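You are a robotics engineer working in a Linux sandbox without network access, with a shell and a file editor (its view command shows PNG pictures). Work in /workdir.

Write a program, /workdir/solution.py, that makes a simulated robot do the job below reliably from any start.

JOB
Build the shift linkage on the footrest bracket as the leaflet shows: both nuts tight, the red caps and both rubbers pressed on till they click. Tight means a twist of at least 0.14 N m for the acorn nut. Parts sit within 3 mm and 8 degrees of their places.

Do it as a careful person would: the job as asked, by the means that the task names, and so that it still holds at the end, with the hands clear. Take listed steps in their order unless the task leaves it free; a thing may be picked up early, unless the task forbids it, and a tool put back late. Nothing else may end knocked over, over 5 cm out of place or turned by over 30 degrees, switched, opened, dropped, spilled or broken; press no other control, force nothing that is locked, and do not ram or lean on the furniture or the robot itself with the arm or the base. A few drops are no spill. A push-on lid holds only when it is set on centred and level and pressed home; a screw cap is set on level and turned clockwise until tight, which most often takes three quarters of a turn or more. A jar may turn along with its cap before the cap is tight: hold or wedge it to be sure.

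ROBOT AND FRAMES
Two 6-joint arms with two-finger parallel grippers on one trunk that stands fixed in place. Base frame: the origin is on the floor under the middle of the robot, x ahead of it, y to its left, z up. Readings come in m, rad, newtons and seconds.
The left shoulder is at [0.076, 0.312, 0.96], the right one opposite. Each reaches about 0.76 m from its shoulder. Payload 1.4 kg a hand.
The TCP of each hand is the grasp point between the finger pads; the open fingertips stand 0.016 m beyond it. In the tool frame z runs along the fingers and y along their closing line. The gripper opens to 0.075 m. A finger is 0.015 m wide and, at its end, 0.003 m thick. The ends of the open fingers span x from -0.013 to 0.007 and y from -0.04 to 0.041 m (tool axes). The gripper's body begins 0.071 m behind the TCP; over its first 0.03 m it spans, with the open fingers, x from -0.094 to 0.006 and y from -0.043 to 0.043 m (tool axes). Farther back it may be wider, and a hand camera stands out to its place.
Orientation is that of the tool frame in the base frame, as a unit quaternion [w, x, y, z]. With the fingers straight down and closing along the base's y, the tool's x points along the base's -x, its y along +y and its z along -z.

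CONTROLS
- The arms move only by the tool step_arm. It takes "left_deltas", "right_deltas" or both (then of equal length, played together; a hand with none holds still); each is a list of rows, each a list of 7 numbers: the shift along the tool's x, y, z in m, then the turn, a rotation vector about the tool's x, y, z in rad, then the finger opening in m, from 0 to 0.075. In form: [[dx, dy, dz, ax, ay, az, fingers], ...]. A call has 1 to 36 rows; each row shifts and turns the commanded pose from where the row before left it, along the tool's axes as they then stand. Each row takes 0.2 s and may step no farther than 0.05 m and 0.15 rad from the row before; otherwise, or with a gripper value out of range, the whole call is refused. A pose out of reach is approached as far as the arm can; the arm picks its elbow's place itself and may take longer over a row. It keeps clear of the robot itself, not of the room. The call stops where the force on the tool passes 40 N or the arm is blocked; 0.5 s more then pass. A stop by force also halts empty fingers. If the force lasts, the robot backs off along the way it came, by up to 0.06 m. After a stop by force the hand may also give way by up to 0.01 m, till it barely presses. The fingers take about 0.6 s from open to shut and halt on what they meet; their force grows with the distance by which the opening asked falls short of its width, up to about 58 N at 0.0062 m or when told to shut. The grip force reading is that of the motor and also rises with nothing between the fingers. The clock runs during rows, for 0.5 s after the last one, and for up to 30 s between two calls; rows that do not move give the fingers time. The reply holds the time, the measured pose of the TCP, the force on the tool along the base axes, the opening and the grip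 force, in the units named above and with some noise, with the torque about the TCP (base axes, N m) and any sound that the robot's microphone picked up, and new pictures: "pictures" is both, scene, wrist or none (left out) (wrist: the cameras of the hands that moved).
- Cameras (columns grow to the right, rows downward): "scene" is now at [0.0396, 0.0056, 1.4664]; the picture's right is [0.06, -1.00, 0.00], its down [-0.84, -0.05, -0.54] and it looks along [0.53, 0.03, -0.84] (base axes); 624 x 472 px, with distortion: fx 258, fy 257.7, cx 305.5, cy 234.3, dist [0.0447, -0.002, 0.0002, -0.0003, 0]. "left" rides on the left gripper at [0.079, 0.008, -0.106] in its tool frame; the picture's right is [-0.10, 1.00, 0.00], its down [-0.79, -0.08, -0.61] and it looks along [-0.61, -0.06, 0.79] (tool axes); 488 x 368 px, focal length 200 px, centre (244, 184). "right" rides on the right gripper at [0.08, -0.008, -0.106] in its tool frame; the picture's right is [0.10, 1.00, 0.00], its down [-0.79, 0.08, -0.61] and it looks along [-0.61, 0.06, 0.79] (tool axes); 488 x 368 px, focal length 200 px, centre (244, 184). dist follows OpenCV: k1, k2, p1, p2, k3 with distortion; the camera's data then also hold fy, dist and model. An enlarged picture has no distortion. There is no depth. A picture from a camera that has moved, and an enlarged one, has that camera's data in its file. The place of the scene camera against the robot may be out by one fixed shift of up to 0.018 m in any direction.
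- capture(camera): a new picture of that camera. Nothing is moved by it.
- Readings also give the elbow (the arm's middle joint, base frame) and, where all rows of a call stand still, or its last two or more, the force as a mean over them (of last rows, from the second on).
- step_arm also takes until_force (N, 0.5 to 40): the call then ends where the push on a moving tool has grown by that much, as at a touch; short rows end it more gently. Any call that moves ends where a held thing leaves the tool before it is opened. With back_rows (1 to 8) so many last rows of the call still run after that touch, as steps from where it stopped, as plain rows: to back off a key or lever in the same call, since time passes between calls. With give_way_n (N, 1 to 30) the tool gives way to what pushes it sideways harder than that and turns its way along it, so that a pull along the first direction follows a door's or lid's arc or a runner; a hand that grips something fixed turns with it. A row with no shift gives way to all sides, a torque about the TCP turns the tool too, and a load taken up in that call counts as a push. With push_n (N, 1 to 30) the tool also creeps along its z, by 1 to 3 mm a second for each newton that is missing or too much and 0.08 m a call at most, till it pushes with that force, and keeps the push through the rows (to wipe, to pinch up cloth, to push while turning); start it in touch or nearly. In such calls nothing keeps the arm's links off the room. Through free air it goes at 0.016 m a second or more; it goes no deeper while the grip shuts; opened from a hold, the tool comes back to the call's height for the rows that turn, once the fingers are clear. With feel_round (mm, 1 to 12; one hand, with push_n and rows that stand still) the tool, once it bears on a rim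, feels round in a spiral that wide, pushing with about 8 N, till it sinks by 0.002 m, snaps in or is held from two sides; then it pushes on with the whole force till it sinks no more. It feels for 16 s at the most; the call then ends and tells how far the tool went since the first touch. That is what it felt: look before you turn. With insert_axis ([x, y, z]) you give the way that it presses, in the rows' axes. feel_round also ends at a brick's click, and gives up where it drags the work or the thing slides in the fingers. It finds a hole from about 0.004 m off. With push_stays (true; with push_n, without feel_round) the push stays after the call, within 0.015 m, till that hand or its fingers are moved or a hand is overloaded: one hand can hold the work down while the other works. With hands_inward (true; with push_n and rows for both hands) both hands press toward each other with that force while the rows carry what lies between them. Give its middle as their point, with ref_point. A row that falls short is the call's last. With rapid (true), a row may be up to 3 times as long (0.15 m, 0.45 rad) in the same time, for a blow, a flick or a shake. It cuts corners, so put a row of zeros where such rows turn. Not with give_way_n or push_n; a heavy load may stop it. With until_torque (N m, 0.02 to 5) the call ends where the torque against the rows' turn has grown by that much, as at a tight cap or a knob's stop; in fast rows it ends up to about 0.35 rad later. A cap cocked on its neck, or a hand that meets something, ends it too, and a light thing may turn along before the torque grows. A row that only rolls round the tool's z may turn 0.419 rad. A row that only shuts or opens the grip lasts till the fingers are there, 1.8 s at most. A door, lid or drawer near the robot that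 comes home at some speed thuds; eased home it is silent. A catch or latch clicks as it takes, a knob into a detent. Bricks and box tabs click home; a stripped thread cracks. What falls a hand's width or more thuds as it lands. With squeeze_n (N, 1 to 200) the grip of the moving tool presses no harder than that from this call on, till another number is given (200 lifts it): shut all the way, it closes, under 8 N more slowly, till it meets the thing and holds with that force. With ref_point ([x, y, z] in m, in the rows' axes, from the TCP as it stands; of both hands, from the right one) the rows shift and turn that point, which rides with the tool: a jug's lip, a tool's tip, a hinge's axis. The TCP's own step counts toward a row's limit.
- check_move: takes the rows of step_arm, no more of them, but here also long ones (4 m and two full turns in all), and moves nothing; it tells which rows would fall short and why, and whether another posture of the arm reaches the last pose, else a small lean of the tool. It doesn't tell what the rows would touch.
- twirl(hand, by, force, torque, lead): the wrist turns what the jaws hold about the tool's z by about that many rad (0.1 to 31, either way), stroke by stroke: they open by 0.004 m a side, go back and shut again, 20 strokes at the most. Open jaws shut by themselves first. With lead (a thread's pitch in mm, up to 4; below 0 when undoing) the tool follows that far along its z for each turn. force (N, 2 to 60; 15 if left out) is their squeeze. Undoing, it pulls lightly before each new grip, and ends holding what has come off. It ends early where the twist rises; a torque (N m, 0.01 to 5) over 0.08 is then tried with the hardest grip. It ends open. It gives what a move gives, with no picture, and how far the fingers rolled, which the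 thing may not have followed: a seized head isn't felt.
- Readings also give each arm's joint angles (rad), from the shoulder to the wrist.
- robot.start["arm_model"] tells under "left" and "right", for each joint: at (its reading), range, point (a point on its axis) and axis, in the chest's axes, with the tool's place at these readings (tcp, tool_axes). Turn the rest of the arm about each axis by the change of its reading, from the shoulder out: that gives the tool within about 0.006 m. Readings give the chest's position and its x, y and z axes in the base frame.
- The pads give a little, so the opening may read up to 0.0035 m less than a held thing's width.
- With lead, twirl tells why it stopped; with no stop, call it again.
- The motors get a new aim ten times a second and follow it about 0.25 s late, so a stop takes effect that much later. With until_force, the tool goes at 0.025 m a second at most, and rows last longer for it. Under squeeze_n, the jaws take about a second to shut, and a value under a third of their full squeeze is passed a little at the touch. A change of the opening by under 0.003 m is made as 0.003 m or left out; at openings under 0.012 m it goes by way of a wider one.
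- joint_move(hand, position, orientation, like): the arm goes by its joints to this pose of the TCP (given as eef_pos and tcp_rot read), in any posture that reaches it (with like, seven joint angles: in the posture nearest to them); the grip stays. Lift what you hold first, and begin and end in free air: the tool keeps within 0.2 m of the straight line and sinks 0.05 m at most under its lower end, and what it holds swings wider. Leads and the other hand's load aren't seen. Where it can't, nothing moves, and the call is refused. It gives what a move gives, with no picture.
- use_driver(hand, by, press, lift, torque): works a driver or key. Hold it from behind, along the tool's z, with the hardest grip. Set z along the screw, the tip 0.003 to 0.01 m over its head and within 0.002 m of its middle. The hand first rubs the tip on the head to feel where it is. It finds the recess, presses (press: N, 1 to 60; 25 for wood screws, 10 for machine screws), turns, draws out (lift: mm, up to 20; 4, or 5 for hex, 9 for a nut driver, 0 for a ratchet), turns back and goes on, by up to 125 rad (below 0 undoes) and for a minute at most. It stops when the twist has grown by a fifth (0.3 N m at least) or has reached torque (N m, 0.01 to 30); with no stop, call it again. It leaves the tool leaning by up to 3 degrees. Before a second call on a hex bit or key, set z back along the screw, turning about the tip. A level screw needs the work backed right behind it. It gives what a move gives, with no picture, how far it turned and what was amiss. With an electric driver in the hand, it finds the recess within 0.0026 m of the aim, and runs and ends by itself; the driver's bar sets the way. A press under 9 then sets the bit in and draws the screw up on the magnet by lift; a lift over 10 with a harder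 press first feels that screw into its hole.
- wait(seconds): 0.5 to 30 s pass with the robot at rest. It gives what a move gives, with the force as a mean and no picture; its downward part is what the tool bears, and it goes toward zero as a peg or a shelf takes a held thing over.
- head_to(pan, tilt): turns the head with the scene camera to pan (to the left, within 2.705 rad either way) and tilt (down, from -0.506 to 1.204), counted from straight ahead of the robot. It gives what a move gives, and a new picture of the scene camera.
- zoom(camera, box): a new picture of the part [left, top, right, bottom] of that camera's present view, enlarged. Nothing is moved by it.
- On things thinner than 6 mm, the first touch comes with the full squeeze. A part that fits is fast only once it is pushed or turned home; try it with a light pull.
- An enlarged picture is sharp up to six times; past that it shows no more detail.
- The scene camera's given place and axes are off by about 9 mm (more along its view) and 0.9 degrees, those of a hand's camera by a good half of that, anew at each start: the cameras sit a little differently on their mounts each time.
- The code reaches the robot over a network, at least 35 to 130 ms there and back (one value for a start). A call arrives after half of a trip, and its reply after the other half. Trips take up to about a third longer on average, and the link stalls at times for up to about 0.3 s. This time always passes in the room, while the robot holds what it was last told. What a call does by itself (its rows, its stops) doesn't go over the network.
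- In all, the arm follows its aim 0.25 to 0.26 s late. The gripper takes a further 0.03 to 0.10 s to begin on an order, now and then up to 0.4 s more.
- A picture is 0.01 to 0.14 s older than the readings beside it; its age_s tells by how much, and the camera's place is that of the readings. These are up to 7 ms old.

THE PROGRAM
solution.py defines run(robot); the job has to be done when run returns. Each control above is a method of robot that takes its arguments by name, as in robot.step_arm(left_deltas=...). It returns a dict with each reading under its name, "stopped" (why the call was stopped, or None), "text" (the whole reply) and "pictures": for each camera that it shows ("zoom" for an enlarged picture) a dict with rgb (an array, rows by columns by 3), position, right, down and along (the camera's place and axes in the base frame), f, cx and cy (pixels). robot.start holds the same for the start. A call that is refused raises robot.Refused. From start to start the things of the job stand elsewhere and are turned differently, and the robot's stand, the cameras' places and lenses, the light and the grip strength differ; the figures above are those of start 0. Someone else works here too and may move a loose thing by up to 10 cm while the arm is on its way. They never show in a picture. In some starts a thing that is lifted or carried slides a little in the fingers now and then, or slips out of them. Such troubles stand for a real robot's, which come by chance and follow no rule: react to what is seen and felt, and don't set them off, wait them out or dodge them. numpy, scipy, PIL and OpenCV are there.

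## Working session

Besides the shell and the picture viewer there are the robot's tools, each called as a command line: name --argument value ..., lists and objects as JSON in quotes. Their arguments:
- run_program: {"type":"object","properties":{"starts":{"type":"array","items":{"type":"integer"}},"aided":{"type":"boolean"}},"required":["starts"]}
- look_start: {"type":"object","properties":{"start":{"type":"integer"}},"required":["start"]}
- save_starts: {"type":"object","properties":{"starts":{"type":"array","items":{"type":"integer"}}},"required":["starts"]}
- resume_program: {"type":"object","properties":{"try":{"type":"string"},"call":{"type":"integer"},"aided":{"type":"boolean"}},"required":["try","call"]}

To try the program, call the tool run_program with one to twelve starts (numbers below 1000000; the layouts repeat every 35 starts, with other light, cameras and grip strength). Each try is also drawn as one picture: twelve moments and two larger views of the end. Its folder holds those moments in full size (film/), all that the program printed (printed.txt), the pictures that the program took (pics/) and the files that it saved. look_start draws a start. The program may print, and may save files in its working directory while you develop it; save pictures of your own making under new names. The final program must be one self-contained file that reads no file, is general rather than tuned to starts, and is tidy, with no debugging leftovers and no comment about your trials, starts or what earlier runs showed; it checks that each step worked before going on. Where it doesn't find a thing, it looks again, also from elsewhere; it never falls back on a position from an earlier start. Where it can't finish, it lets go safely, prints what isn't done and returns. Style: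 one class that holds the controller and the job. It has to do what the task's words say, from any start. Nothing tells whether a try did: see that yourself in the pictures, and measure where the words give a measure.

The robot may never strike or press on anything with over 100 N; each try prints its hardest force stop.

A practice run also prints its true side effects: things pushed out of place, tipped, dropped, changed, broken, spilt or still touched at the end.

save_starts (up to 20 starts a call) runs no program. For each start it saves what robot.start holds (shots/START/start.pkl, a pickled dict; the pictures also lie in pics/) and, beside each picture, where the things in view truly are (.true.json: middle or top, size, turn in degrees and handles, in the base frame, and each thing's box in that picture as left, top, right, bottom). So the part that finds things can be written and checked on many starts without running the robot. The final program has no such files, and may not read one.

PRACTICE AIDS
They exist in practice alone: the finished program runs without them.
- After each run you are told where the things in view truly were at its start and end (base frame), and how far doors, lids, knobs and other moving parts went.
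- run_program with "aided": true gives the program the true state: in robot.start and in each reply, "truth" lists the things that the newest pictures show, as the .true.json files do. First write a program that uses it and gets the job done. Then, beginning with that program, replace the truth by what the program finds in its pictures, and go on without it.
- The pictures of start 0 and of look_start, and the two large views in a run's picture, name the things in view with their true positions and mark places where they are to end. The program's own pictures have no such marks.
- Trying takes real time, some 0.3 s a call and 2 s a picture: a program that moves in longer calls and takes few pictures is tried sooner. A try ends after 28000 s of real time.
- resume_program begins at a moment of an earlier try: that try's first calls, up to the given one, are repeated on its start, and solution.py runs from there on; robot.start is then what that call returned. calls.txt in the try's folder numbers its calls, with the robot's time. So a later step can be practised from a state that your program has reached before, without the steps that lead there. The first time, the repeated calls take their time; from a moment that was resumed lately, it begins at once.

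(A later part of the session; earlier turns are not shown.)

```bash
cd /workdir; sed -n 200,500p src/i_ctrl.py
```

```text
        rivals = [part for part in rivals if part.kind == kind
                  and all(np.linalg.norm(middle_of(part) - middle_of(other)) > 12 for other in self.loose)]
        best = max(rivals + parts, default=None, key=lambda part: part.merit - 0.3 * self.misses(part.pose))
        if best and best.merit > (0.7 if troubled else 0.8):
            if best.way.fallen:
                best.way = fallen_way(KINDS[kind], best.pose)
            self.loose.append(best)

    def visit(self, arm, stances):
        """Takes an arm to those of some stances, given for the left hand, that it can reach on its own side."""
        for spot, yaw, lean in stances:
            T = pose(np.multiply(spot, [1, arm.side, 1])) @ downward(yaw * arm.side, lean)
            if np.isfinite(stance_cost(arm, self.maps, T[None], 75, 0)).all():
                arm.opening = 75
                try:
                    self.travel(arm, T)
                except RuntimeError as trouble:
                    print(trouble)
                else:
                    yield

    def find(self, kind):
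        """The loose parts of a kind; where the head sees none, the hands look from over the tray."""
        def found():
            return [part for part in self.loose if part.kind == kind]

        self.survey()
        for arm in self.arms:
            for _ in self.visit(arm, () if found() else LOOKOUTS):
                self.look(arm, close=False)
                wide, camera = self.picture(arm.hand), true_pose(arm) @ arm.mount
                scene = overview([wide, *self.close_views(arm.hand, wide, camera, 500)], camera)
                self.seek(scene, kind, [], np.zeros_like(scene.tints["any"]))
                self.update_maps()
                if found():
                    break
            self.park(arm)
        return found()

    def update_maps(self, without=None):
        parts = [part for part in [*self.loose, *self.built.values()] if part is not without]
        self.maps = height_maps([(STATION, EYE)] + [(part.shape, part.pose) for part in parts], self.clutter)

    def calibrate(self, arm):
        """Finds the hand camera on its tool, and the arm's faults from views of the station."""
        self.open_hand(arm, 75)
        wide = self.picture(arm.hand)
        nominal = pose([79.5, 7.8 * arm.side, -106.2], (inv(self.read_pose(arm)) @ wide.pose)[:3, :3])
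        view = self.zoom(arm.hand, wide, (244, 230), 2.2)
        arm.mount = find_mount(view, self.width(arm), nominal)
        seen = False
        for _ in self.visit(arm, CALIBRATION_STANCES):
            known = arm.faults, arm.doubt.copy()
            if self.look(arm, close=False) > 0.5:
                seen = True
            else:
                arm.faults, arm.doubt = known
        self.park(arm)
        if not seen:
            raise RuntimeError(f"the {arm.hand} hand's camera does not find the bracket")

    def close_up(self, arm, wide, point):
        return self.zoom(arm.hand, wide, project(wide, apply(inv(arm.mount), point)), 2.6)

    def look(self, arm, part=None, close=True):
        """Updates the poses of the tool, of what it holds, of what is built and of one loose part.

        Parts that are marked as astray are searched for. Returns the station's score.
        """
        views = [self.picture(arm.hand)]
        T, screens = true_pose(arm), hand_screens(self.width(arm))
        things = list(self.built.values())
        if arm.held:
            arm.held.shape = shape_in_grip(arm.held, self.width(arm))
            things.append(arm.held)
        station = target(STATION, EYE)
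        targets = [station] + [target(p.shape, p.pose, p.doubt, riding=p is arm.held) for p in things]
        start = find_tool(views[0], T, pose_doubt(arm), arm.mount, targets, screens)
        if station.score < 0.75 * arm.score:
            note_jolt(arm)
            start = find_tool(views[0], T, pose_doubt(arm), arm.mount, targets, screens)
        arm.score, doubt = station.score, pose_doubt(arm)
        if part:
            screens += [(other.shape, inv(start) @ other.pose, 0.15) for other in self.loose
                        if other is not part and np.linalg.norm(gap(other.pose, part.pose)[:3]) < 130]
            camera = start @ arm.mount
            covers = moved(screens, inv(arm.mount)) + [(STATION, inv(camera), 0.15)]
            things.append(part)
            targets.append(follow_part(views[0], camera, part, covers))
        if close:
            focus = mouth(part, inv(start)) if part else mouth(arm.held, EYE) if arm.held else [0, 0, 18]
            views.append(self.close_up(arm, views[0], focus))
        T, information = match(views, T, doubt, arm.mount, targets, screens, (4, 3, 2, 2), start)
        if arm.held and arm.held.kind == "rod" and arm.held.doubt is None:
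            arm.held.astray = hinge_doubt(arm.held)
        elif arm.held:
            expected = max(0.8 * arm.held.score, 0 if arm.held.doubt is None else 0.4)
            if targets[len(self.built) + 1].score < expected:
                arm.held.astray = slide_doubt(arm.held)
        lost = [(thing, found) for thing, found in zip(things, targets[1:]) if thing.astray is not None]
        for thing, found in lost:
            refit(views, T, arm.mount, found, targets, screens, thing.astray)
            thing.astray, thing.pose = None, found.pose
        if lost:
            T, information = match(views, true_pose(arm), doubt, arm.mount, targets, screens, (3, 2, 2), T)
        if station.score > 0.3:
            note_sighting(arm, T, information)
        for thing, found in zip(things, targets[1:]):
            thing.score = found.score
            if found.score > 0.3 and found.doubt is not None:
                thing.pose = found.pose
                if thing is part:
                    thing.pose = true_pose(arm) @ inv(T) @ found.pose
                elif thing is arm.held:
                    thing.pose = along_sight(thing, found.pose, arm.mount[:3, 3], T[2, :3])
        return station.score

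    # ------------------------------------------------------------ handling

    def check_direction(self, arm, part):
        """Makes sure, from close by, which end of a lying part is the open one."""
        T, before = true_pose(arm), part.pose
        view = self.close_up(arm, self.picture(arm.hand), apply(inv(T) @ part.pose, part.shape.points.mean(0)))
        part.trust += 0.1
        right_way_round(part, view, T @ arm.mount, moved(hand_screens(self.width(arm)), inv(arm.mount)))
        if part.pose[:3, 2] @ before[:3, 2] < 0:
            part.trust = 1.0
            self.missed.append(before)
            raise RuntimeError(f"the {part.kind} lies the other way round")

    def approach(self, arm, part, grip):
        """Brings the open fingers round a loose part, and sees to it that it is still there."""
        part.surveyed, part.score = part.pose, 0.0
        self.travel(arm, drawn_back(part.pose @ grip, 45))
        self.look(arm, part)
        if part.way.lying and part.score > 0.3:
            self.check_direction(arm, part)
        found = part.score > 0.3
        for distance, tolerance in ((30, (3, 5, 0.02)), (10, (2, 3, 0.015)), (0, (1.6, 1, 0.012))):
            self.guide(arm, lambda: drawn_back(part.pose @ grip, distance), tolerance, part)
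            found = part.score > (0.15 if found else 0.3)
            if distance and not found or (abs(gap(part.surveyed, part.pose)) > np.repeat((15, 0.3), 3)).any():
                if self.misses(part.surveyed):
                    shun(part.way, grip)
                self.give_up(part, part.surveyed)
                self.back_off(arm, 45 - distance)
                raise RuntimeError(f"the {part.kind} is not where it was seen")
            if np.linalg.norm(gap(true_pose(arm), drawn_back(part.pose @ grip, distance))[:3]) > 12:
                shun(part.way, grip)
                self.back_off(arm, 45 - distance)
                raise RuntimeError(f"the hand does not get to the {part.kind}")

    def misses(self, T):
        """How often a hand has come for a part at this pose in vain."""
        return sum(np.linalg.norm(gap(T, other)[:3]) < 10 and T[:3, 2] @ other[:3, 2] > 0.7 for other in self.missed)

    def forget(self, part):
        self.loose = [other for other in self.loose if other is not part]

    def give_up(self, part, T):
        """Forgets a part that could not be taken at T, so that it is searched for afresh."""
        self.forget(part)
        self.missed.append(T)

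    def pick(self, part, plan):
        arm, grip = plan.arm, inv(part.pose) @ plan.pick
        arm.opening = plan.opening
        self.update_maps()
        self.approach(arm, part, grip)
        arm.opening = 0
        self.stand(arm, 3, squeeze_n=KINDS[part.kind].squeeze)
        if abs(self.width(arm) - plan.width + 1) > 4:
            shun(part.way, grip)
            self.forget(part)
            self.open_hand(arm, max(plan.opening, self.width(arm) + 6))
            self.back_off(arm, 45)
            raise RuntimeError(f"the fingers did not shut on the {part.kind}")
        before = part.pose
        self.look(arm, part)
        seen = inv(true_pose(arm)) @ (part.pose if np.linalg.norm(gap(before, part.pose)[:3]) < 4.5 else before)
        spin = turn(EZ, heading(grip @ seen) * (KINDS[part.kind].symmetry == 1))
        offset = (seen[:3, 3] - inv(grip)[:3, 3]) * [1, 0, 1]
        held = arm.held = make_part(part.kind, pose(offset) @ inv(grip) @ spin, part.way)
        held.grip, held.doubt, held.width, held.trust = held.pose, HELD_DOUBT, plan.width, part.trust
        arm.opening = self.width(arm)
        self.forget(part)
        self.update_maps()
        self.go_toward(arm, raised(true_pose(arm), 25))
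        held.astray = slide_doubt(held) if KINDS[part.kind].symmetry == 1 else None
        self.look(arm)

    def holder(self, arm, part, goal, free=False):
        """The tool pose that brings a part which rides with the tool to a goal."""
        return aligned(true_pose(arm) @ part.pose, goal, free) @ inv(part.pose)

    def offset_from(self, arm, part, goal):
        return apply(true_pose(arm) @ part.pose, part.lead) - apply(goal, part.lead)

    def height_over(self, arm, part, goal):
        return self.offset_from(arm, part, goal)[2]

    def let_go(self, arm, rise):
        self.relax(arm)
        self.open_hand(arm, arm.held.width + 9)
        self.back_off(arm, rise)

    def set_down(self, arm, goal, way):
        part, free = arm.held, KINDS[arm.held.kind].symmetry == ROUND
        self.travel(arm, raised(goal, 30) @ inv(part.grip))
        self.look(arm)
        for height, tolerance in ((10, (3, 3, 0.015)), (0, (3, 0.8, 0.012))):
            self.guide(arm, lambda: self.holder(arm, part, raised(goal, height), free), tolerance)
        self.loose.append(make_part(part.kind, goal, way))
        self.loose[-1].trust = part.trust
        self.let_go(arm, 45)
        self.update_maps()

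    def line_up(self, arm, part, track, height, free=False):
        """Brings a part onto its track, which gives its pose for each height over its seat."""
        self.guide(arm, lambda: self.holder(arm, part, track(height), free), (1, 1.5, 0.01))

    def feed(self, arm, part, track, bottom, free, stride, forces):
        """Lowers a part along its track toward a height; False if it is held up.

        Where it is held up, the push grows in steps of forces[0] to forces[1]. The wrist yields much when it
        holds a rubber from the side, and is then not wound up so far that it would strike on getting free.
        """
        height, force = self.height_over(arm, part, track(0)), 0
        deepest = 35 if part is arm.held and KINDS[part.kind].soft else 115
        while height > bottom and force < forces[1] and aim_depth(arm) < deepest and not self.clicks:
            drop, push = (0, forces[0]) if force > 2 else (np.clip(height - bottom + 1, 2, stride), 0)
            here, lower = (self.holder(arm, part, track(level), free) for level in (height, height - drop))
            step = gap(here, lower) + gap(true_pose(arm), here) * GAINS
            self.move(arm, nudged(true_pose(arm), step), 3, push, apply(part.pose, part.lead))
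            self.look(arm)
            before, height = height, self.height_over(arm, part, track(0))
            force = max(0, force + push + SPRING * (drop - before + height))
        part.landing = self.offset_from(arm, part, track(0))
        return height <= bottom or self.clicks > 0

    def tap_on(self, arm, track, height, enter, free):
        """Lines the held part up over a stud's top and lets it enter.

        Where it meets the top instead, the height at which it does so tells its distance from the camera.
        It is then lifted, and aimed against the way in which it has strayed and a little nearer or farther.
        """
        part, strays, slack = arm.held, [np.zeros(3)], np.array([-6.0, 6.0])
        soft = KINDS[part.kind].soft
        for shift, force in TAPS:
            R = true_pose(arm)[:3, :3]
            sight = unit(R @ (part.pose[:3, 3] - arm.mount[:3, 3]))
            offset = shift * (2 if soft else 1) * unit(sight * [1, 1, 0]) + np.mean(strays, 0)
            part.pose, part.doubt = pose(offset @ R) @ part.pose, None
            self.line_up(arm, part, track, height + 3.5, free)
            if enter(force):
                return
            strays.append(np.clip(part.landing, -3, 3) * [1, 1, 0])
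            farther = np.clip((height - part.landing[2]) * sight[2] / (sight[2] ** 2 + 0.05), *slack)
            slack -= farther
            slide = sight * (0 if soft else farther)
            part.pose, part.grip = pose((slide - offset) @ R) @ part.pose, pose(slide @ R) @ part.grip
            self.relax(arm)
            self.move(arm, self.holder(arm, part, track(height + 6), free))
            part.doubt = HELD_DOUBT
            note_jolt(arm)
            self.look(arm)
        part.trust = -0.5
        raise RuntimeError(f"the {part.kind} does not go on")

    def swing(self, arm, axis, angle, **options):
        """Sets the fingers, then turns the tool about an upright axis through a point."""
        angles = np.r_[0, np.linspace(0, angle, int(abs(angle) / 0.105) + 2)]
        spins = pose(axis) @ turn(EZ, angles) @ pose(-axis)
        return self.follow(arm, joints_for(arm, spins @ true_pose(arm)), **options)

    def twist(self, arm):
        """The wrist's torque against a clockwise turn."""
        return -self.reading(arm, "torque") @ self.read_pose(arm)[:3, 2]

    def catch_thread(self, arm, step, force):
        """Turns the nut by one stroke under a push; True if it then stands a light pull."""
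        seat = self.seat(step)
        self.feed(arm, arm.held, partial(raised, seat), 0, True, 2.5, (1, force))
        if self.height_over(arm, arm.held, seat) > step.entry + 2.5:
            return False
        self.swing(arm, seat[:3, 3], -STROKE)
        self.relax(arm)
        before = self.height_over(arm, arm.held, seat)
        self.move(arm, true_pose(arm), push=-6, point=arm.held.pose[:3, 3])
        caught = self.height_over(arm, arm.held, seat) < before + 3
        if caught:
            self.relax(arm)
        else:
            arm.strain = np.zeros(6)
            self.swing(arm, seat[:3, 3], STROKE)
        return caught

    def tighten(self, arm, axis, idle):
        """Turns on by small steps; True once the nut has twice borne well over the twist that is asked for."""
        firm = 0
        for _ in range(10):
```

```bash
cd /workdir; sed -n 500,790p src/i_ctrl.py
```

```text
        for _ in range(10):
            self.swing(arm, axis, -0.03, squeeze_n=45)
            self.stand(arm, 2)
            firm += self.twist(arm) - idle > 1.5 * TIGHT
            if firm == 2:
                return True
        return False

    def screw_down(self, arm, seat):
        """Turns the held nut, which has caught its thread, down stroke by stroke; True once it is tight.

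        The fingertips follow the nut down, and stay clear of what it is screwed against.
        """
        nut, axis, T = arm.held, seat[:3, 3], true_pose(arm)
        lowest = pose(axis) @ turn(EZ, STROKE) @ pose(R=T[:3, :3]) @ pose([7 * T[2, 0] - 0.5, 0, -16])
        arm.held, idle, on_flats, tight = None, [], True, False
        for count in range(60):
            start = raised(lowest, max(12.5 - count / 4, 5.5))
            arm.opening, arm.strain = nut.width + 11, np.zeros(6)
            self.swing(arm, axis, gap(true_pose(arm), start)[5])
            if count % 4 == 0 or not on_flats:
                self.look(arm)
            self.settle(arm, start, (1.8, 1.8, 0.03))
            arm.opening = 0
            stop = self.swing(arm, axis, -STROKE, until_torque=TIGHT, squeeze_n=20)
            on_flats = self.width(arm) > nut.width - 1.7
            if on_flats and not stop:
                idle.append(self.twist(arm))
            elif on_flats and self.tighten(arm, axis, np.median(idle or [0.05])):
                tight = True
                break
        arm.held, arm.strain = nut, np.zeros(6)
        return tight

    def lever_error(self):
        """The turn that would set the lever parallel to the shift arm, so that the rod fits on their pins."""
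        return wrap(heading(self.built["shift arm"].pose) - heading(self.built["lever"].pose))

    def straighten_lever(self):
        """Takes the lever by its hub and swings it toward where the rod fits."""
        lever, kind = self.built["lever"], KINDS["lever"]
        goal = lever.pose @ turn(EZ, np.clip(self.lever_error(), -0.6, 0.6))
        self.update_maps(without=lever)
        plan = transfers(self.arms, self.maps, kind, kind.ways[0], lever.pose[None], goal[None], 1, 45).get((0, 0))
        self.update_maps()
        if not plan:
            raise RuntimeError("no hand can swing the lever")
        arm = plan.arm
        arm.opening = plan.opening
        self.travel(arm, drawn_back(plan.pick, 45))
        lever.astray = LEVER_ASTRAY
        self.look(arm)
        for distance, tolerance in ((15, (2, 3, 0.015)), (0, (1.2, 1, 0.012))):
            self.guide(arm, partial(drawn_back, plan.pick, distance), tolerance)
        arm.opening = 0
        self.stand(arm, 3, squeeze_n=kind.squeeze)
        for _ in range(4):
            lever.astray = LEVER_ASTRAY
            self.look(arm)
            angle = wrap(heading(goal) - heading(lever.pose))
            if abs(angle) < 0.7 * DEG:
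                break
            self.swing(arm, lever.pose[:3, 3], angle)
            lever.pose = goal
        self.relax(arm)
        self.open_hand(arm, plan.opening)
        self.back_off(arm, 45)

    def hook_on(self, arm, step, flip):
        """Lowers the rod aslant onto the lever's pin, and then its other eye onto the shift arm's pin."""
        def pin(part, height):
            return np.r_[apply(part.pose, [-CRANK, 0, 0])[:2], 42 + height]

        def first(height):
            return rod_pose(pin(lever, height), pin(crank, height + 11)) @ turn(EZ, flip)

        def second(height):
            return rod_pose(pin(crank, height), pin(lever, min(height, hooked))) @ turn(EZ, flip + np.pi)

        def enter(force):
            return self.feed(arm, rod, track, bottom, False, 2.5, (1, force + 2))

        rod, lever, crank, hooked = arm.held, self.built["lever"], self.built["shift arm"], 9.5
        for track, end, bottom in ((first, 70, hooked), (second, -70, step.entry - 3.5)):
            rod.lead = apply(turn(EZ, -flip), end * EY)
            self.tap_on(arm, track, step.entry - 0.5, enter, False)
        rod.lead = np.zeros(3)
        self.feed(arm, rod, second, 1, False, 4, (2, 10))
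        lever.astray = LEVER_ASTRAY
        self.look(arm)
        if self.height_over(arm, rod, second(0)) > 5 or abs(heading(lever.pose)) > 8 * DEG:
            raise RuntimeError("an eye of the rod has missed its pin")
        return second(0)

    def press_home(self, step):
        """Presses a part that stands on its stud with the shut fingertips until it clicks.

        One that is seen down on its seat after bearing the full push twice is home as well.
        """
        part = self.built[step.name]
        seat, length = self.seat(step), part.shape.points[:, 2].max()
        height = part.pose[2, 3] - seat[2, 3]
        self.update_maps(without=part)
        arm, T = plan_press(self.arms, self.maps, apply(seat, length * EZ), height + 20)
        self.update_maps()
        arm.opening = 0
        self.travel(arm, raised(T, height + 20))
        self.look(arm)
        under, track = make_part(part.kind, inv(T) @ seat), partial(self.seat, step)
        self.line_up(arm, under, track, height + 5, True)
        slid_off = self.feed(arm, under, track, -8, True, 5, (4, 36))
        part.fast = self.clicks > 0
        reached = 0 if part.fast else under.landing[2]
        part.pose = raised(aligned(part.pose, track(), True), max(reached, 0))
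        self.update_maps()
        self.relax(arm)
        self.go_toward(arm, raised(true_pose(arm), 30))
        self.inspect(arm, step, track())
        if part.fast:
            return
        if reached < -2.5 and part.score < 0.2:
            del self.built[step.name]
            raise RuntimeError("it is not on its stud")
        part.presses += not slid_off and reached < 3
        part.fast = part.presses == 2
        if not part.fast:
            raise RuntimeError("no click was heard")

    def seat(self, step, height=0, flip=0):
        return raised((self.built[step.on].pose if step.on else EYE) @ step.seat @ turn(EZ, flip), height)

    def slide_on(self, arm, step, track, free):
        """Lets the held part enter its stud, then the close fit lower down, and pushes it toward its seat."""
        def enter(force):
            pushes = (1, force) if height == step.entry else (3, force + 8)
            return self.feed(arm, part, track, height - depth, free, 2.5, pushes)

        part = arm.held
        depth, forces = (8, (1.5, 12)) if KINDS[step.kind].soft else (4, (3, 12 if step.kind in PUSH_FITS else 32))
        for height in sorted({step.entry, step.snug}, reverse=True):
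            self.tap_on(arm, track, height, enter, free)
        self.feed(arm, part, track, step.short + 1, free, 7, forces)
        if step.kind not in PUSH_FITS and self.height_over(arm, part, track(0)) > step.short + 5:
            raise RuntimeError(f"the {part.kind} sticks on its way down")

    def place(self, step, plan):
        arm, part, free = plan.arm, plan.arm.held, step.turns == ROUND
        flip = heading(inv(self.seat(step)) @ plan.goal)
        flip -= wrap(flip, 2 * np.pi / step.turns)
        track = partial(self.seat, step, flip=flip)
        self.travel(arm, raised(plan.place, step.rise))
        if step.kind == "rod" or step.on == "lever":
            self.built["lever"].astray = LEVER_ASTRAY
        if step.kind == "cap":
            self.built[step.on].doubt = SWIVEL_DOUBT
        self.look(arm)
        self.clicks, fast = 0, True
        if step.kind == "rod":
            self.leave(arm, step, self.hook_on(arm, step, flip), fast)
            return
        if step.kind == "nut":
            self.tap_on(arm, track, step.entry, partial(self.catch_thread, arm, step), free)
            fast = self.screw_down(arm, track(0))
        else:
            self.slide_on(arm, step, track, free)
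            fast = step.kind not in PUSH_FITS or self.clicks > 0
        self.leave(arm, step, aligned(true_pose(arm) @ part.pose, track(0), free), fast)

    def leave(self, arm, step, seat, fast):
        """Lets go of a part that is on its stud, and looks whether it has stayed there."""
        height = 0 if fast else max(0, self.height_over(arm, arm.held, seat))
        part = self.built[step.name] = make_part(step.kind, raised(seat, height))
        part.fast = fast
        self.update_maps()
        self.let_go(arm, 40)
        if step.name == "pivot nut":
            lever = self.built["lever"]
            lever.pose, lever.doubt = STEPS[1].seat @ turn(EZ, heading(lever.pose)), SWIVEL_DOUBT
        part.doubt = LOOSE_LEVER_DOUBT if step.kind == "lever" else None
        self.inspect(arm, step, seat)
        if part.score < 0.2 and step.kind not in PUSH_FITS:
            del self.built[step.name]
            raise RuntimeError("it is not on its stud")

    def inspect(self, arm, step, seat):
        """Looks how a part stands on its stud."""
        part = self.built[step.name]
        part.astray = spread((0.3, 0.3, 0.7 if part.fast else 3), (0.03, 0.03, 0.05))
        self.look(arm)
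        if step.kind != "lever":
            height = 0 if part.fast else max(0, part.pose[2, 3] - seat[2, 3])
            part.pose = raised(aligned(part.pose, seat, True), height)
        self.update_maps()

    def make_room(self, part):
        """For a part that no grip brings to its place: a neighbour, and the plan for setting that aside."""
        def distance(other):
            return np.linalg.norm(apply(other.pose, other.shape.points) - middle_of(part), axis=1).min()

        for other in sorted(self.loose, key=distance):
            if other is not part and other.kind not in PERCHES and not other.way.fallen and distance(other) < 55:
                self.update_maps(without=other)
                plan = plan_aside(self.arms, self.maps, other, part)
                if plan:
                    return other, plan
        self.give_up(part, part.pose)
        raise RuntimeError(f"no grip brings the {part.kind} to its place")

    def transfer(self, step):
        """Takes a loose part to its seat, or to a place from where a new grip gets it there."""
        parts, seat = self.find(step.kind), self.seat(step)
        if not parts:
            raise RuntimeError(f"no {step.kind} is in sight")
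        if step.kind == "rod" and abs(self.lever_error()) > 2.5 * DEG and self.swings < 5:
            self.swings += 1
            self.straighten_lever()
            return
        part = min(parts, key=lambda part: (self.misses(part.pose), np.linalg.norm(part.pose[:2, 3] - seat[:2, 3])))
        self.update_maps(without=part)
        plan = plan_step(self.arms, self.maps, part, step, seat)
        if not plan:
            part, plan = self.make_room(part)
        arm = plan.arm
        try:
            self.pick(part, plan)
            if plan.way is None:
                self.place(step, plan)
            else:
                self.set_down(arm, plan.goal, plan.way)
        except RuntimeError as trouble:
            if not arm.held:
                raise
            self.report(step, trouble)
            shun(part.way, inv(arm.held.grip))
            self.relax(arm)
            self.go_toward(arm, raised(true_pose(arm), 25))
            self.set_down(arm, plan.pick @ arm.held.grip, part.way)

    def report(self, step, trouble):
        print(f"{step.name}: {trouble}")
        self.troubled.add(step.kind)

    def done(self, step):
        return step.name in self.built and self.built[step.name].fast

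    def carry_out(self, step):
        for _ in range(TRIES):
            try:
                self.clear_hands()
                if step.name not in self.built:
                    self.transfer(step)
                elif step.kind in PUSH_FITS:
                    self.press_home(step)
            except RuntimeError as trouble:
                self.report(step, trouble)
            if self.done(step):
                return
        raise RuntimeError(f"the {step.name} is given up")

    def clear_hands(self):
        """Lowers what a hand still holds till it bears on something, lets go and parks both arms."""
        for arm in self.arms:
            if arm.held:
                lowest = apply(true_pose(arm) @ arm.held.pose, arm.held.shape.points)[:, 2].min()
                self.go_toward(arm, raised(true_pose(arm), -max(lowest, 1)), until_force=12)
                self.let_go(arm, 40)
            self.park(arm)

    def prepare(self):
        self.find_station()
        self.survey()
        for arm in self.arms:
            self.calibrate(arm)

    def build(self):
        self.prepare()
        for step in STEPS:
            self.carry_out(step)

    def work(self):
        for stage in (self.build, self.clear_hands):
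            try:
                stage()
            except RuntimeError as trouble:
                print(trouble)
        missing = [step.name for step in STEPS if not self.done(step)]
        print("Not done: " + ", ".join(missing) if missing else "The shift linkage is built.")


def run(robot):
    Fitter(robot).work()
```

```bash
cd /workdir; cat src/g_plan.py src/h_steps.py
```

```text
# ---------------------------------------------------------------- planning

MAP_CORNER, MAP_SIZE = np.array([-260, -600]), np.array([720, 1200])
MARGINS = np.array([2, 4, 7, 12, 18])
GAZE = np.array([-0.61, 0, 0.79])
SIGHT_LINE = np.linspace([80, 0, -106], [0, 0, 12], 15)[4:12]


def height_maps(things, clutter):
    """Heights of everything on the bench, widened by each of the margins."""
    heights = clutter.copy()
    tray = np.round(rectangle(297, 657, (25, 0), 18) - MAP_CORNER).astype(np.int32)
    cv2.fillConvexPoly(heights, tray, 0)
    cv2.polylines(heights, [tray], True, 8, 3)
    tops = [apply(T, s.corners) for shape, T in things for s in shape.solids]
    for corners in tops:
        layer = np.full_like(heights, MAT_LEVEL)
        hull = cv2.convexHull(np.round(corners[:, :2] - MAP_CORNER).astype(np.int32))
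        np.maximum(heights, cv2.fillConvexPoly(layer, hull, int(round(corners[:, 2].max()))), out=heights)
    maps = [heights]
    for growth in np.diff(MARGINS, prepend=0):
        maps.append(grown(maps[-1], int(growth)))
    return np.array(maps[1:])


def overhead(maps, points, margins):
    """How high the points are above the maps with the given margin indices."""
    cells = np.clip(np.round(points[..., :2] - MAP_CORNER).astype(int), 0, MAP_SIZE - 1)
    return points[..., 2] - maps[margins, cells[..., 1], cells[..., 0]]


def posture_cost(arm, q):
    room, elbow = joint_room(arm.chain, q), np.nan_to_num(q[..., 2])
    cost = np.maximum(0, 1 - room / 0.35) ** 2 + 6 * np.maximum(0, 1 - elbow / 1.15) ** 2
    return np.where((room > 0.07) & (elbow > 0.42), cost, np.inf)


def crowding(arm, points):
    """The cost of bringing the hand's points near the robot's trunk and shoulder."""
    x, y, _ = np.moveaxis(apply(inv(arm.base), points), -1, 0)
    distance = np.hypot(x - 30, np.maximum(y * arm.side - 300, 0)).min(-1)
    return (np.maximum(0, 190 - distance) / 15) ** 2


def stance_cost(arm, maps, T, opening, rise, shut=None):
    """The cost of working with the tool at T after coming straight down by rise; inf where it cannot.

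    With shut, the fingertips also have to be free to close to that width.
    """
    skyward = np.maximum(0, T[..., 2, :3] @ GAZE - 0.13)
    cost = np.where((abs(T[..., 2, 1]) < 0.7) & (T[..., 2, 2] < 0.05), 18 * skyward ** 2, np.inf)
    for height in (0, rise):
        good = np.isfinite(cost)
        if good.any():
            cost[good] += posture_cost(arm, joints_for(arm, raised(T[good], height))) / 2
    good = np.flatnonzero(np.isfinite(cost))
    for batch in np.array_split(good, len(good) // 500 + 1):
        tools = T.reshape(-1, 4, 4)[batch]
        placed = apply(tools, hand_points(np.broadcast_to(opening, cost.shape).flat[batch]))
        close = [(overhead(maps, placed, HAND_MARGINS + k) < (3.5 + 2 * k) * HAND_MARGINS).sum(1) for k in range(3)]
        if shut is not None:
            tips = hand_points(np.broadcast_to(shut, cost.shape).flat[batch])[:, HAND_MARGINS == 0]
            close[0] += (overhead(maps, apply(tools, tips), 0) < 0).sum(1)
        blind = (overhead(maps, apply(tools, SIGHT_LINE), 1) < 3).any(1)
        cost.flat[batch] += np.where(close[0], np.inf, 0.1 * np.sqrt(close[1:]).sum(0) + blind + crowding(arm, placed))
    return cost


def best_turns(arm, maps, places, symmetry, grips, widths, gaps, rise, stroke=0):
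    """For each place of a part and each grip: the least cost, with its tool pose and opening.

    With a stroke, the hand also has to be free to turn clockwise by that angle.
    """
    costs, tools, size = [], [], 10000 // (symmetry * len(grips)) + 1
    shut = widths[:, None] if len(gaps) > 1 else None
    for first in range(0, len(places), size):
        T = places[first:first + size, None, None] @ turns(symmetry) @ grips[:, None]
        cost = np.array([stance_cost(arm, maps, T, widths[:, None] + extra, rise, shut) + 0.8 * k
                         for k, extra in enumerate(gaps)])
        if stroke:
            passed = [np.roll(cost, k, -1) for k in range(round(stroke * symmetry / 2 / np.pi) + 1)]
            leaning = np.where(T[..., 2, 2] < -0.85, 7 * (1 + T[..., 2, 2]), np.inf)
            cost = (np.mean(passed, 0) + np.max(passed, 0)) / 2 + leaning
        best = cost.min(0).argmin(-1)[..., None]
        costs.append(np.take_along_axis(cost, best[None], -1)[..., 0])
        tools.append(np.take_along_axis(T, best[..., None, None], 2)[:, :, 0])
    cost = np.concatenate(costs, 1)
    return Record(cost=cost.min(0), opening=widths + np.array(gaps)[cost.argmin(0)], tool=np.concatenate(tools))


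def transfers(arms, maps, kind, way, starts, goals, goal_symmetry, rise, stroke=0):
    """The cheapest way to carry a part from each start to each goal in one grip."""
    plans = {}
    for arm in arms:
        pick = best_turns(arm, maps, starts, kind.symmetry, way.grips, way.widths, (15, 8), 45)
        usable = np.flatnonzero(np.isfinite(pick.cost).any(0))
        if len(usable):
            grips, widths = way.grips[usable], way.widths[usable]
            place = best_turns(arm, maps, goals, goal_symmetry, grips, widths, (8,), rise, stroke)
            cost = (pick.cost + way.costs)[:, None, usable] + place.cost
            for (i, j), k in np.ndenumerate(cost.argmin(-1)):
                if cost[i, j, k] < (plans[i, j].cost if (i, j) in plans else np.inf):
                    first, last = pick.tool[i, usable[k]], place.tool[j, k]
                    plans[i, j] = Record(cost=cost[i, j, k], arm=arm, width=widths[k],
                                         opening=pick.opening[i, usable[k]], pick=first, place=last,
                                         goal=last @ inv(first) @ starts[i])
    return plans


def free_places(maps, kind, T, count):
    """Poses on the tray at which a part can be set down for a new grip, at so many turns of heading."""
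    spots = [[x, y, 0] for x, y in product((-85, -20, 50), (-270, -200, -80, 0, 80, 190, 260))]
    places = (pose(spots)[:, None] @ turns(count) @ T).reshape(-1, 4, 4)
    points = apply(places, kind.shape.points[::8]) * [1, 1, 0]
    return places[(overhead(maps, points, 2) >= 0).all(1)]


def plans_to_seat(arms, maps, part, step, seat):
    """Transfers to the seat, or else to a place from where a new grip gets there."""
    kind, start, goal = KINDS[part.kind], part.pose[None], raised(seat, step.short)[None]
    needs = step.turns, step.rise, STROKE if part.kind == "nut" else 0
    plans = [Record(**vars(plan), way=None, total=plan.cost)
             for plan in transfers(arms, maps, kind, part.way, start, goal, *needs).values()]
    for way in () if plans and plans[0].cost < 3 else kind.ways:
        places = free_places(maps, kind, way.pose, 18 if way.turned else 1)
        onward = transfers(arms, maps, kind, way, places, goal, *needs)
        if onward:
            places, costs = places[[i for i, _ in onward]], [plan.cost for plan in onward.values()]
            for (_, j), plan in transfers(arms, maps, kind, part.way, start, places, kind.symmetry, 30).items():
                plans.append(Record(**vars(plan), way=way, total=plan.cost + costs[j] + 1.5))
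    return plans


def plans_to_right(arms, maps, part):
    """Transfers that leave a fallen part on the tray as nearly upright as one grip can."""
    kind, tilt, goals, costs = KINDS[part.kind], np.arccos(part.way.pose[2, 2]), [], []
    for left, lift in product(np.linspace(0, tilt, int(tilt / 0.25) + 2), (0, 4)):
        T = turn(EY, left - tilt) @ part.way.pose @ pose(-kind.shape.points.mean(0))
        places = free_places(maps, kind, raised(on_ground(kind.shape, T), lift), 12)
        distances = np.linalg.norm(places[:, :2, 3] - part.pose[:2, 3], axis=1)
        for k in np.argsort(distances)[:48]:
            goals.append(places[k])
            costs.append(4 * left + 14 * max(left - 0.55, 0) + 0.3 * lift + distances[k] / 300)
    plans = transfers(arms, maps, kind, part.way, part.pose[None], np.array(goals), 1, 30) if goals else {}
    return [Record(**vars(plan), way=kind.ways[0], total=plan.cost + costs[j]) for (_, j), plan in plans.items()]


def plan_aside(arms, maps, part, crowded):
    """A transfer that takes a part out of the way of a crowded one, or None."""
    kind = KINDS[part.kind]
    places = free_places(maps, kind, part.way.pose, 18 if part.way.turned else 1)
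    places = places[np.linalg.norm(places[:, :2, 3] - middle_of(crowded)[:2], axis=1) > 100]
    plans = transfers(arms, maps, kind, part.way, part.pose[None], places, kind.symmetry, 30) if len(places) else {}
    return min((Record(**vars(plan), way=part.way) for plan in plans.values()), default=None,
               key=lambda plan: plan.cost + np.linalg.norm(plan.goal[:2, 3] - part.pose[:2, 3]) / 300)


def plan_step(arms, maps, part, step, seat):
    plans = plans_to_right(arms, maps, part) if part.way.fallen else plans_to_seat(arms, maps, part, step, seat)
    return min(plans, key=lambda plan: plan.total, default=None)


def shun(way, grip):
    """Makes a grip that has failed, and those like it, a later choice."""
    tips = apply(way.pose @ way.grips, 16 * EZ)[:, 2] - apply(way.pose @ grip, 16 * EZ)[2]
    way.costs = way.costs + (np.linalg.norm(gap(way.grips, grip)[:, 3:], axis=1) < 0.2) + 0.7 * (abs(tips) < 1.3)


def drawn_back(T, distance):
    """A tool pose moved upward at right angles to the fingers' closing line."""
    return pose(distance * unit(EZ - T[2, 1] * T[:3, 1])) @ T


def aligned(T, goal, free):
    """The goal for a part at T; a free part keeps its own turn about its axis."""
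    if not free:
        return goal
    normal = np.cross(T[:3, 2], goal[:3, 2])
    return pose(goal[:3, 3], rot(unit(normal) * np.arctan2(np.linalg.norm(normal), T[:3, 2] @ goal[:3, 2])) @ T[:3, :3])


def rod_pose(eye, other):
    """The rod with its first eye at a point and its second toward another point."""
    along = unit(eye - other)
    across = unit(np.cross(along, EZ))
    return pose(eye - 70 * along, np.transpose([across, along, np.cross(across, along)]))


def plan_press(arms, maps, top, rise):
    """An arm, and its tool's pose with the shut fingertips on a point."""
    yaws, leans = np.meshgrid(np.arange(ROUND) * 2 * np.pi / ROUND, np.arange(0, 41, 10) * DEG)
    tips = np.multiply.outer(np.where(leans > 0, 5, 0.5), EX) + 16 * EZ
    T = (pose(top) @ downward(yaws, leans) @ pose(-tips)).reshape(-1, 4, 4)
    costs = np.array([stance_cost(arm, maps, T, 0, rise) + 4 * (1 + T[:, 2, 2]) for arm in arms])
    if not np.isfinite(costs.min()):
        raise RuntimeError("no hand can get on top of the part")
    hand, best = np.unravel_index(costs.argmin(), costs.shape)
    return arms[hand], T[best]


def line(A, B, spacing=20):
    step = gap(A, B)
    count = int(max(np.linalg.norm(step[:3]) / spacing, np.linalg.norm(step[3:]) / 0.1)) + 2
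    return nudged(A, np.outer(np.linspace(0, 1, count), step))


def path_toward(arm, goal, spacing):
    """Joint readings along the straight line to a pose, as far as the joints' ranges allow."""
    path = joints_for(arm, line(true_pose(arm), goal, spacing))
    room = joint_room(arm.chain, path)
    return path[:np.cumprod(room > np.clip(room[0] - 0.005, -0.5, 0)).sum()]


def joint_line(arm, a, b):
    fine = forward(arm.chain, np.linspace(a, b, 21))[0]
    steps = gap(fine[:-1], fine[1:])
    count = max(np.linalg.norm(steps[:, :3], axis=1).max() / 25, np.linalg.norm(steps[:, 3:], axis=1).max() / 0.11)
    return np.linspace(a, b, int(20 * count) + 2)


def refined(arm, path):
    """The path with stops put in wherever a step would be too long for a row."""
    return np.vstack([path[:1], *(joint_line(arm, a, b)[1:] for a, b in zip(path, path[1:]))])


def route(arm, maps, goal):
    """Joint readings from here to a pose: straight up as far as needed, across, and straight down.

    Where the arm cannot rise far enough, the way across may begin or end close over things.
    """
    points = hand_points(arm.opening)
    if arm.held:
        points = np.vstack([points, apply(arm.held.pose, arm.held.shape.points[::12])])

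    def clearances(path):
        tools = true_pose(arm, np.vstack([np.linspace(a, b, 3) for a, b in zip(path, path[1:])]))
        heights = overhead(maps, apply(tools, points), 3).min(1)
        needed = [heights[end] + 0.6 * np.linalg.norm(tools[:, :3, 3] - tools[end, :3, 3], axis=1) for end in (0, -1)]
        return heights.min() - 14, (heights - np.minimum(np.min(needed, 0), 14)).min()

    def climbs(T):
        paths = [joints_for(arm, line(T, raised(T, height))) for height in (0, 25, 50, 80, 120, 160)]
        return [path for path in paths if joint_room(arm.chain, path).min() > 0.02 and path[:, 2].min() > 0.25]

    pairs = sorted(product(climbs(true_pose(arm)) or [arm.q[None]], climbs(goal)), key=lambda pair: sum(map(len, pair)))
    close_ones = []
    for lift, (up, down) in product((0, 0.25, 0.5), pairs):
        shoulder = np.eye(6)[1] * -lift
        stops = np.array([up[-1], up[-1] + shoulder, down[-1] + shoulder, down[-1]] if lift else [up[-1], down[-1]])
        if np.isfinite(stops).all():
            across = refined(arm, stops)
            path, (spare, eased) = np.vstack([up[:-1], across, down[-2::-1]]), clearances(across)
            if spare > 0:
                return path
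            if eased > -12:
                close_ones.append((spare + 5 * eased, path))
    if not close_ones:
        raise RuntimeError(f"the {arm.hand} arm finds no free way")
    return max(close_ones, key=lambda item: item[0])[1]
# ---------------------------------------------------------------- the job

def make_step(name, kind, on, seat, entry, snug=None, short=0, turns=None):
    """A part that goes down a stud to its seat, which is given in the frame of an earlier step's part.

    The stud stands entry above the seat and fits closely from snug down; the hand lets go short of the seat.
    The part may go on at so many turns of heading.
    """
    return Record(name=name, kind=kind, on=on, seat=pose(seat), entry=entry, snug=snug or entry, short=short,
                  rise=entry - short + 20, turns=turns or KINDS[kind].symmetry)


STEPS = [
    make_step("bushing", "bushing", None, (*PIVOT, 26), 29.8),
    make_step("lever", "lever", None, (*PIVOT, 30), 25.8, snug=12),
    make_step("washer", "washer", None, (*PIVOT, 42), 13.8, short=5),
    make_step("shift arm", "arm", None, (*SHAFT, 26), 29.8, snug=16.7),
    make_step("pivot nut", "nut", None, (*PIVOT, 45), 10.8, turns=ROUND),
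    make_step("shaft nut", "nut", None, (*SHAFT, 45), 10.8, turns=ROUND),
    make_step("rod", "rod", "shift arm", (-CRANK, 70, 16), 16.3, turns=1),
    make_step("lever's cap", "cap", "lever", (-CRANK, 0, 20), 8.9),
    make_step("shift arm's cap", "cap", "shift arm", (-CRANK, 0, 24), 9.4),
    make_step("peg rubber", "peg rubber", None, (*POST, 26), 80.5, short=15),
    make_step("toe rubber", "toe rubber", "lever", (*TOE, 12), 35.6, short=8),
]


PLAN_AREA = (-190, 370, -460, 460)
CALIBRATION_STANCES = [((-70, 110, 170), -0.2, 0.25), ((-90, -40, 110), -0.9, 0.1), ((-100, -60, 100), 0.4, 0.6),
                       ((-10, 230, 150), -1.3, 0.3), ((-70, -30, 170), -0.3, 0.8)]
LOOKOUTS = [((-60, 230, 170), 0, 0), ((30, 210, 170), 0, 0.35)]
TRIES = 14
STROKE = 60 * DEG
TAPS = [(0, 4), (0, 7), (1.2, 5), (-1.2, 5), (0, 12), (2.4, 6), (-2.4, 6)]  # shift of the aim, push in N
TIGHT = 0.14
PUSH_FITS = ("cap", "peg rubber", "toe rubber")
GAINS = np.repeat((0.65, 0.45), 3)
SPRING = 0.5  # N for each mm by which the tool is aimed into what it touches
SEARCH_ORDER = ["cap", "bushing", "lever", "peg rubber", "arm", "rod", "toe rubber", "washer", "nut"]
HELD_DOUBT = spread((1, 0.3, 1), (0.008, 0.03, 0.02))
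SLIDE_DOUBT = spread((3, 0.3, 3), (0.02, 0.1, 0.03))
LOOSE_LEVER_DOUBT = spread((0.05, 0.05, 0.2), (0.02, 0.03, 0.04))
SWIVEL_DOUBT = spread(0.01, (0.0001, 0.0001, 0.03))
LEVER_ASTRAY = spread(0, (0, 0, 0.1))
```

```bash
cd /workdir; cat src/e_find.py | sed -n 1,200p
```

```text
def sweep(view, shape, guesses, reach, screens=(), shrink=1, keep=4):
    """The best of several guesses (camera frame), each slid across the picture by up to reach pixels."""
    found = []
    for T in guesses:
        index, pixels, normals = outline(view, shape, T, screens, 3 + 2 * shrink)
        if len(index) > 10:
            shift, merit = best_shift(view, pixels, normals, reach, shrink)
            middle = apply(T, shape.points[index]).mean(0)
            shifted = middle + np.r_[shift, 0] * middle[2] / view.f
            found.append((merit / len(index) ** 0.5, pose(R=rot(np.cross(unit(middle), unit(shifted)))) @ T))
    return [T for _, T in sorted(found, key=lambda item: -item[0])[:keep]]


def likely_poses(T, doubt, count):
    draws = np.random.default_rng(0).normal(size=(count // 2, 6)) @ np.linalg.cholesky(doubt).T
    return nudged(T, np.vstack([np.zeros(6), draws, -draws]))


def find_carrier(views, carrier, doubt, mount, targets, screens, guesses, reach, shrink=1, reaches=(7, 5, 3, 2)):
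    """Like match, from a rough start: the first target, the station, is swept for in the first view."""
    def fit(start):
        T, _ = match(views[:1], carrier, doubt, mount, targets[:1], screens, reaches, start)
        return Record(score=targets[0].score, pose=T)

    swept = sweep(views[0], targets[0].shape, guesses, reach, moved(screens, inv(mount)), shrink)
    best = best_of([fit(inv(mount @ T)) for T in [inv(carrier @ mount), *swept]])
    best = best_of([best, fit(best.pose)])
    return match(views, carrier, doubt, mount, targets, screens, (5, 3, 2, 2), best.pose)


def find_tool(view, T, doubt, mount, targets, screens):
    """The tool's pose from one wide view; the more it is in doubt, the more guesses are tried."""
    blur = np.sqrt(np.trace(doubt[:3, :3]) + 150 ** 2 * np.trace(doubt[3:, 3:]))
    if blur < 2:
        return match([view], T, doubt, mount, targets, screens, (6, 4, 3))[0]
    guesses, reach = inv(likely_poses(T, 2 * doubt, int(min(6 * blur, 200))) @ mount), min(4 + 3 * blur, 50)
    reaches = [each for each in (20, 14, 10, 7, 5, 3, 2) if each <= max(7, reach / 2)]
    return find_carrier([view], T, 4 * doubt, mount, targets, screens, guesses, reach, 1 + (blur > 15), reaches)[0]


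def refit(views, carrier, mount, lost, targets, screens, doubt):
    """Looks for one of the targets afresh, from many guesses; the carrier's pose is taken as known."""
    screens = screens + [(t.shape, t.pose if t.riding else inv(carrier) @ t.pose, 0.15)
                         for t in targets if t is not lost]
    tries = [target(lost.shape, lost.pose, doubt, lost.riding) for _ in range(21)]
    for attempt, guess in zip(tries, likely_poses(lost.pose, doubt, 20)):
        attempt.pose = guess
        match(views, carrier, spread(0, 0), mount, [attempt], screens, (6, 4, 2))
    best = max(tries, key=lambda t: t.score * t.count / (t.count + 40) * (1.1 if t is tries[0] else 1))
    lost.pose = lost.prior = best.pose


def slide_doubt(part):
    """How a held part may have moved in the fingers; one that is held by its hub may also have spun."""
    spin = 0.08 * np.r_[0, 0, 0, part.pose[:3, 2]] * (KINDS[part.kind].symmetry == 1)
    return SLIDE_DOUBT + np.outer(spin, spin)


def hinge_doubt(part):
    """How the held rod may have tipped between the pads when an eye bears on something."""
    tip = 0.08 * np.r_[np.cross(EY, part.pose[:3, 3] - 10 * EZ), EY]
    return spread(0.1, 0.001) + np.outer(tip, tip)


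def along_sight(part, fitted, eye, down):
    """A held part's fitted pose, slid along the line of sight toward where it was gripped.

    Its size in a picture tells its distance poorly, and if it has slid in the fingers, then downward.
    """
    middle = part.shape.points.mean(0)
    spot = apply(fitted, middle)
    ray = spot - eye
    by_grip = ray @ np.linalg.inv(0.5 ** 2 * np.eye(3) + 2 ** 2 * np.outer(down, down))
    by_size = part.shape.points.var(0).sum() / 0.12 ** 2
    return pose(ray * (by_grip @ (apply(part.grip, middle) - spot)) / (by_grip @ ray + by_size)) @ fitted


def find_mount(view, opening, nominal):
    """A hand camera's pose on its tool, from its view of the fingers at a known opening."""
    fingers = target(make_shape(finger_solids(1, opening) + finger_solids(-1, opening)), EYE)
    guesses = [inv(nominal @ pose([0, 0, depth])) for depth in (-8, -4, 0, 4, 8)]
    return find_carrier([view], nominal, spread(4, 0.006), EYE, [fingers], (), guesses, 0.11 * view.f)[0]


def plan_view(views, camera, area, scale=1.0):
    """The pictures of one camera joined into one that looks straight down on an area."""
    eye = camera[:3, 3]
    flat = pose(eye, np.diag([1.0, -1, -1]))
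    size = (np.array([area[1] - area[0], area[3] - area[2]]) * scale).astype(int)
    view = Record(f=scale * eye[2], centre=np.array([eye[0] - area[0], area[3] - eye[1]]) * scale, size=size,
                  pose=flat, maps={}, tones=np.zeros((size[1], size[0], 3), np.float32))
    grid = np.dstack([*np.meshgrid(np.arange(size[0]), np.arange(size[1])), np.zeros(size[::-1])])
    rays = (grid - np.r_[view.centre, -view.f]) @ (inv(camera) @ flat)[:3, :3].T
    for source in views:
        pixels = project(source, rays).astype(np.float32)
        inside = in_frame(source, pixels) | (source is views[0])
        view.tones[inside] = cv2.remap(source.tones, pixels, None, cv2.INTER_LINEAR,
                                       borderMode=cv2.BORDER_REPLICATE)[inside]
    return view


def silhouette(view, shape, T):
    mask = np.zeros(view.size[::-1], np.uint8)
    for s in shape.solids:
        cv2.fillConvexPoly(mask, cv2.convexHull(project(view, apply(T, s.corners)).round().astype(np.int32)), 1)
    return mask


def disc(radius):
    return cv2.getStructuringElement(cv2.MORPH_ELLIPSE, (2 * radius + 1,) * 2)


def grown(image, radius):
    return cv2.dilate(image, disc(radius))


def rest_doubt(part, camera):
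    """The doubt about a loose part. On the level, a grazing view leaves its height freer; a fallen one
    that is not yet rated may lie anyhow, and is known least along the line of sight.
    """
    sight = unit(camera[:3, 3] - middle_of(part))
    if part.way.fallen and not part.merit:
        return spread(1.5, 0.1) + np.pad(np.outer(sight, sight) * 5 ** 2, (0, 3))
    tilt = 0.015 if part.way.fallen else 0.001
    return spread((4, 4, 0.3 / max(sight[2], 0.2)), (tilt, tilt, 0.1 if part.way.turned else 0.001))


def middle_of(part):
    return apply(part.pose, part.shape.points.mean(0))


def sweep_part(view, camera, part, screens, reach, yaws=(-0.2, -0.1, 0, 0.1, 0.2)):
    """Poses of a loose part, moved and turned about the upright to where the view shows it best."""
    middle, eye, found = middle_of(part), camera[:3, 3], []
    guesses = pose(middle) @ turn(EZ, np.array(yaws if part.way.turned else [0])) @ pose(-middle) @ part.pose
    pixels = reach * view.f / np.linalg.norm(middle - eye)
    for T in sweep(view, part.shape, inv(camera) @ guesses, pixels, screens, keep=2 + len(yaws) // 10):
        motion = camera @ T @ inv(part.pose)
        ray = apply(motion, middle) - eye
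        weighted = np.linalg.solve(rest_doubt(part, camera)[:3, :3], ray)
        spot = eye + ray * (weighted @ (middle - eye)) / (weighted @ ray)
        found.append(pose(spot) @ turn(EZ, heading(motion) * part.way.turned) @ pose(-middle) @ part.pose)
    return found


def fits_of(part, guesses, views, camera, screens=(), reaches=(6, 4, 3, 2)):
    tries = [target(part.shape, guess, rest_doubt(part, camera)) for guess in guesses]
    for attempt in tries:
        match(views, camera, spread(0, 0), EYE, [attempt], screens, reaches)
    return tries


def best_of(fits):
    return max(fits, key=lambda fit: fit.score)


def follow_part(view, camera, part, screens):
    """A loose part's fit in a hand's view; of fits that look alike, the one nearest to where it was surveyed."""
    def merit(fit):
        step = gap(part.surveyed, fit.pose)
        return fit.score - 0.012 * np.linalg.norm(step[:3]) - 0.4 * np.linalg.norm(step[3:])

    guesses = [part.surveyed, *sweep_part(view, camera, part, screens, 5 if part.score else 18)]
    return max(fits_of(part, guesses, [view], camera, screens, (4, 3, 2)), key=merit)


def log_colours(plan):
    """The plan view's log colours, counted from the grey of the bracket's plate."""
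    logs = np.log(np.maximum(plan.tones ** 2 / 256 - 5, 1))
    spots = project(plan, apply(inv(plan.pose), np.linspace([-45, -120, 13], [-45, 120, 13], 60))).astype(int)
    return logs - np.median(logs[spots[:, 1], spots[:, 0]], axis=0)


def ramp(values, zero, one):
    return np.clip((values - zero) / (one - zero), 0, 1).astype(np.float32)


def tint_maps(plan):
    """How much each spot looks like a cap, the bushing, a nut, or anything but the blue tray and green mat."""
    red, green, blue = cv2.split(log_colours(plan))
    glitter = cv2.GaussianBlur(abs(green - cv2.GaussianBlur(green, (0, 0), 2.5)), (0, 0), 1.5)
    strange = ramp(np.maximum(green, blue) - red, 0.2, 0.06)
    return {"cap": ramp(red - green, 0.4, 0.7), "bushing": ramp(green - blue, 0.25, 0.55),
            "nut": ramp(glitter, 0.03, 0.15) * grown(cv2.blur(strange, (3, 3)), 5), "any": strange}


def bulky(mask):
    """Those regions of a mask that are wider than any part."""
    return cv2.morphologyEx(mask.astype(np.uint8), cv2.MORPH_OPEN, disc(28))


def clutter_map(scene):
    """Heights of what stands round the tray: the leaflet leans back, and other things are low."""
    x, y = np.meshgrid(*(np.arange(size) + corner for size, corner in zip(MAP_SIZE, MAP_CORNER)))
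    ground = np.dstack([x, y, np.full(x.shape, MAT_LEVEL)])
    pixels = project(scene.plan, apply(inv(scene.plan.pose), ground)).astype(np.float32)
    strange, yellow = (cv2.remap(cv2.blur(scene.tints[name], (5, 5)), pixels, None, cv2.INTER_NEAREST,
                                 borderMode=cv2.BORDER_REPLICATE) > 0.4 for name in ("any", "bushing"))
    strange &= x > TRAY[1]
    depth = np.maximum.accumulate(bulky(strange & ~yellow) | (x > 200) & (abs(y) > 500), axis=1).cumsum(1)
```

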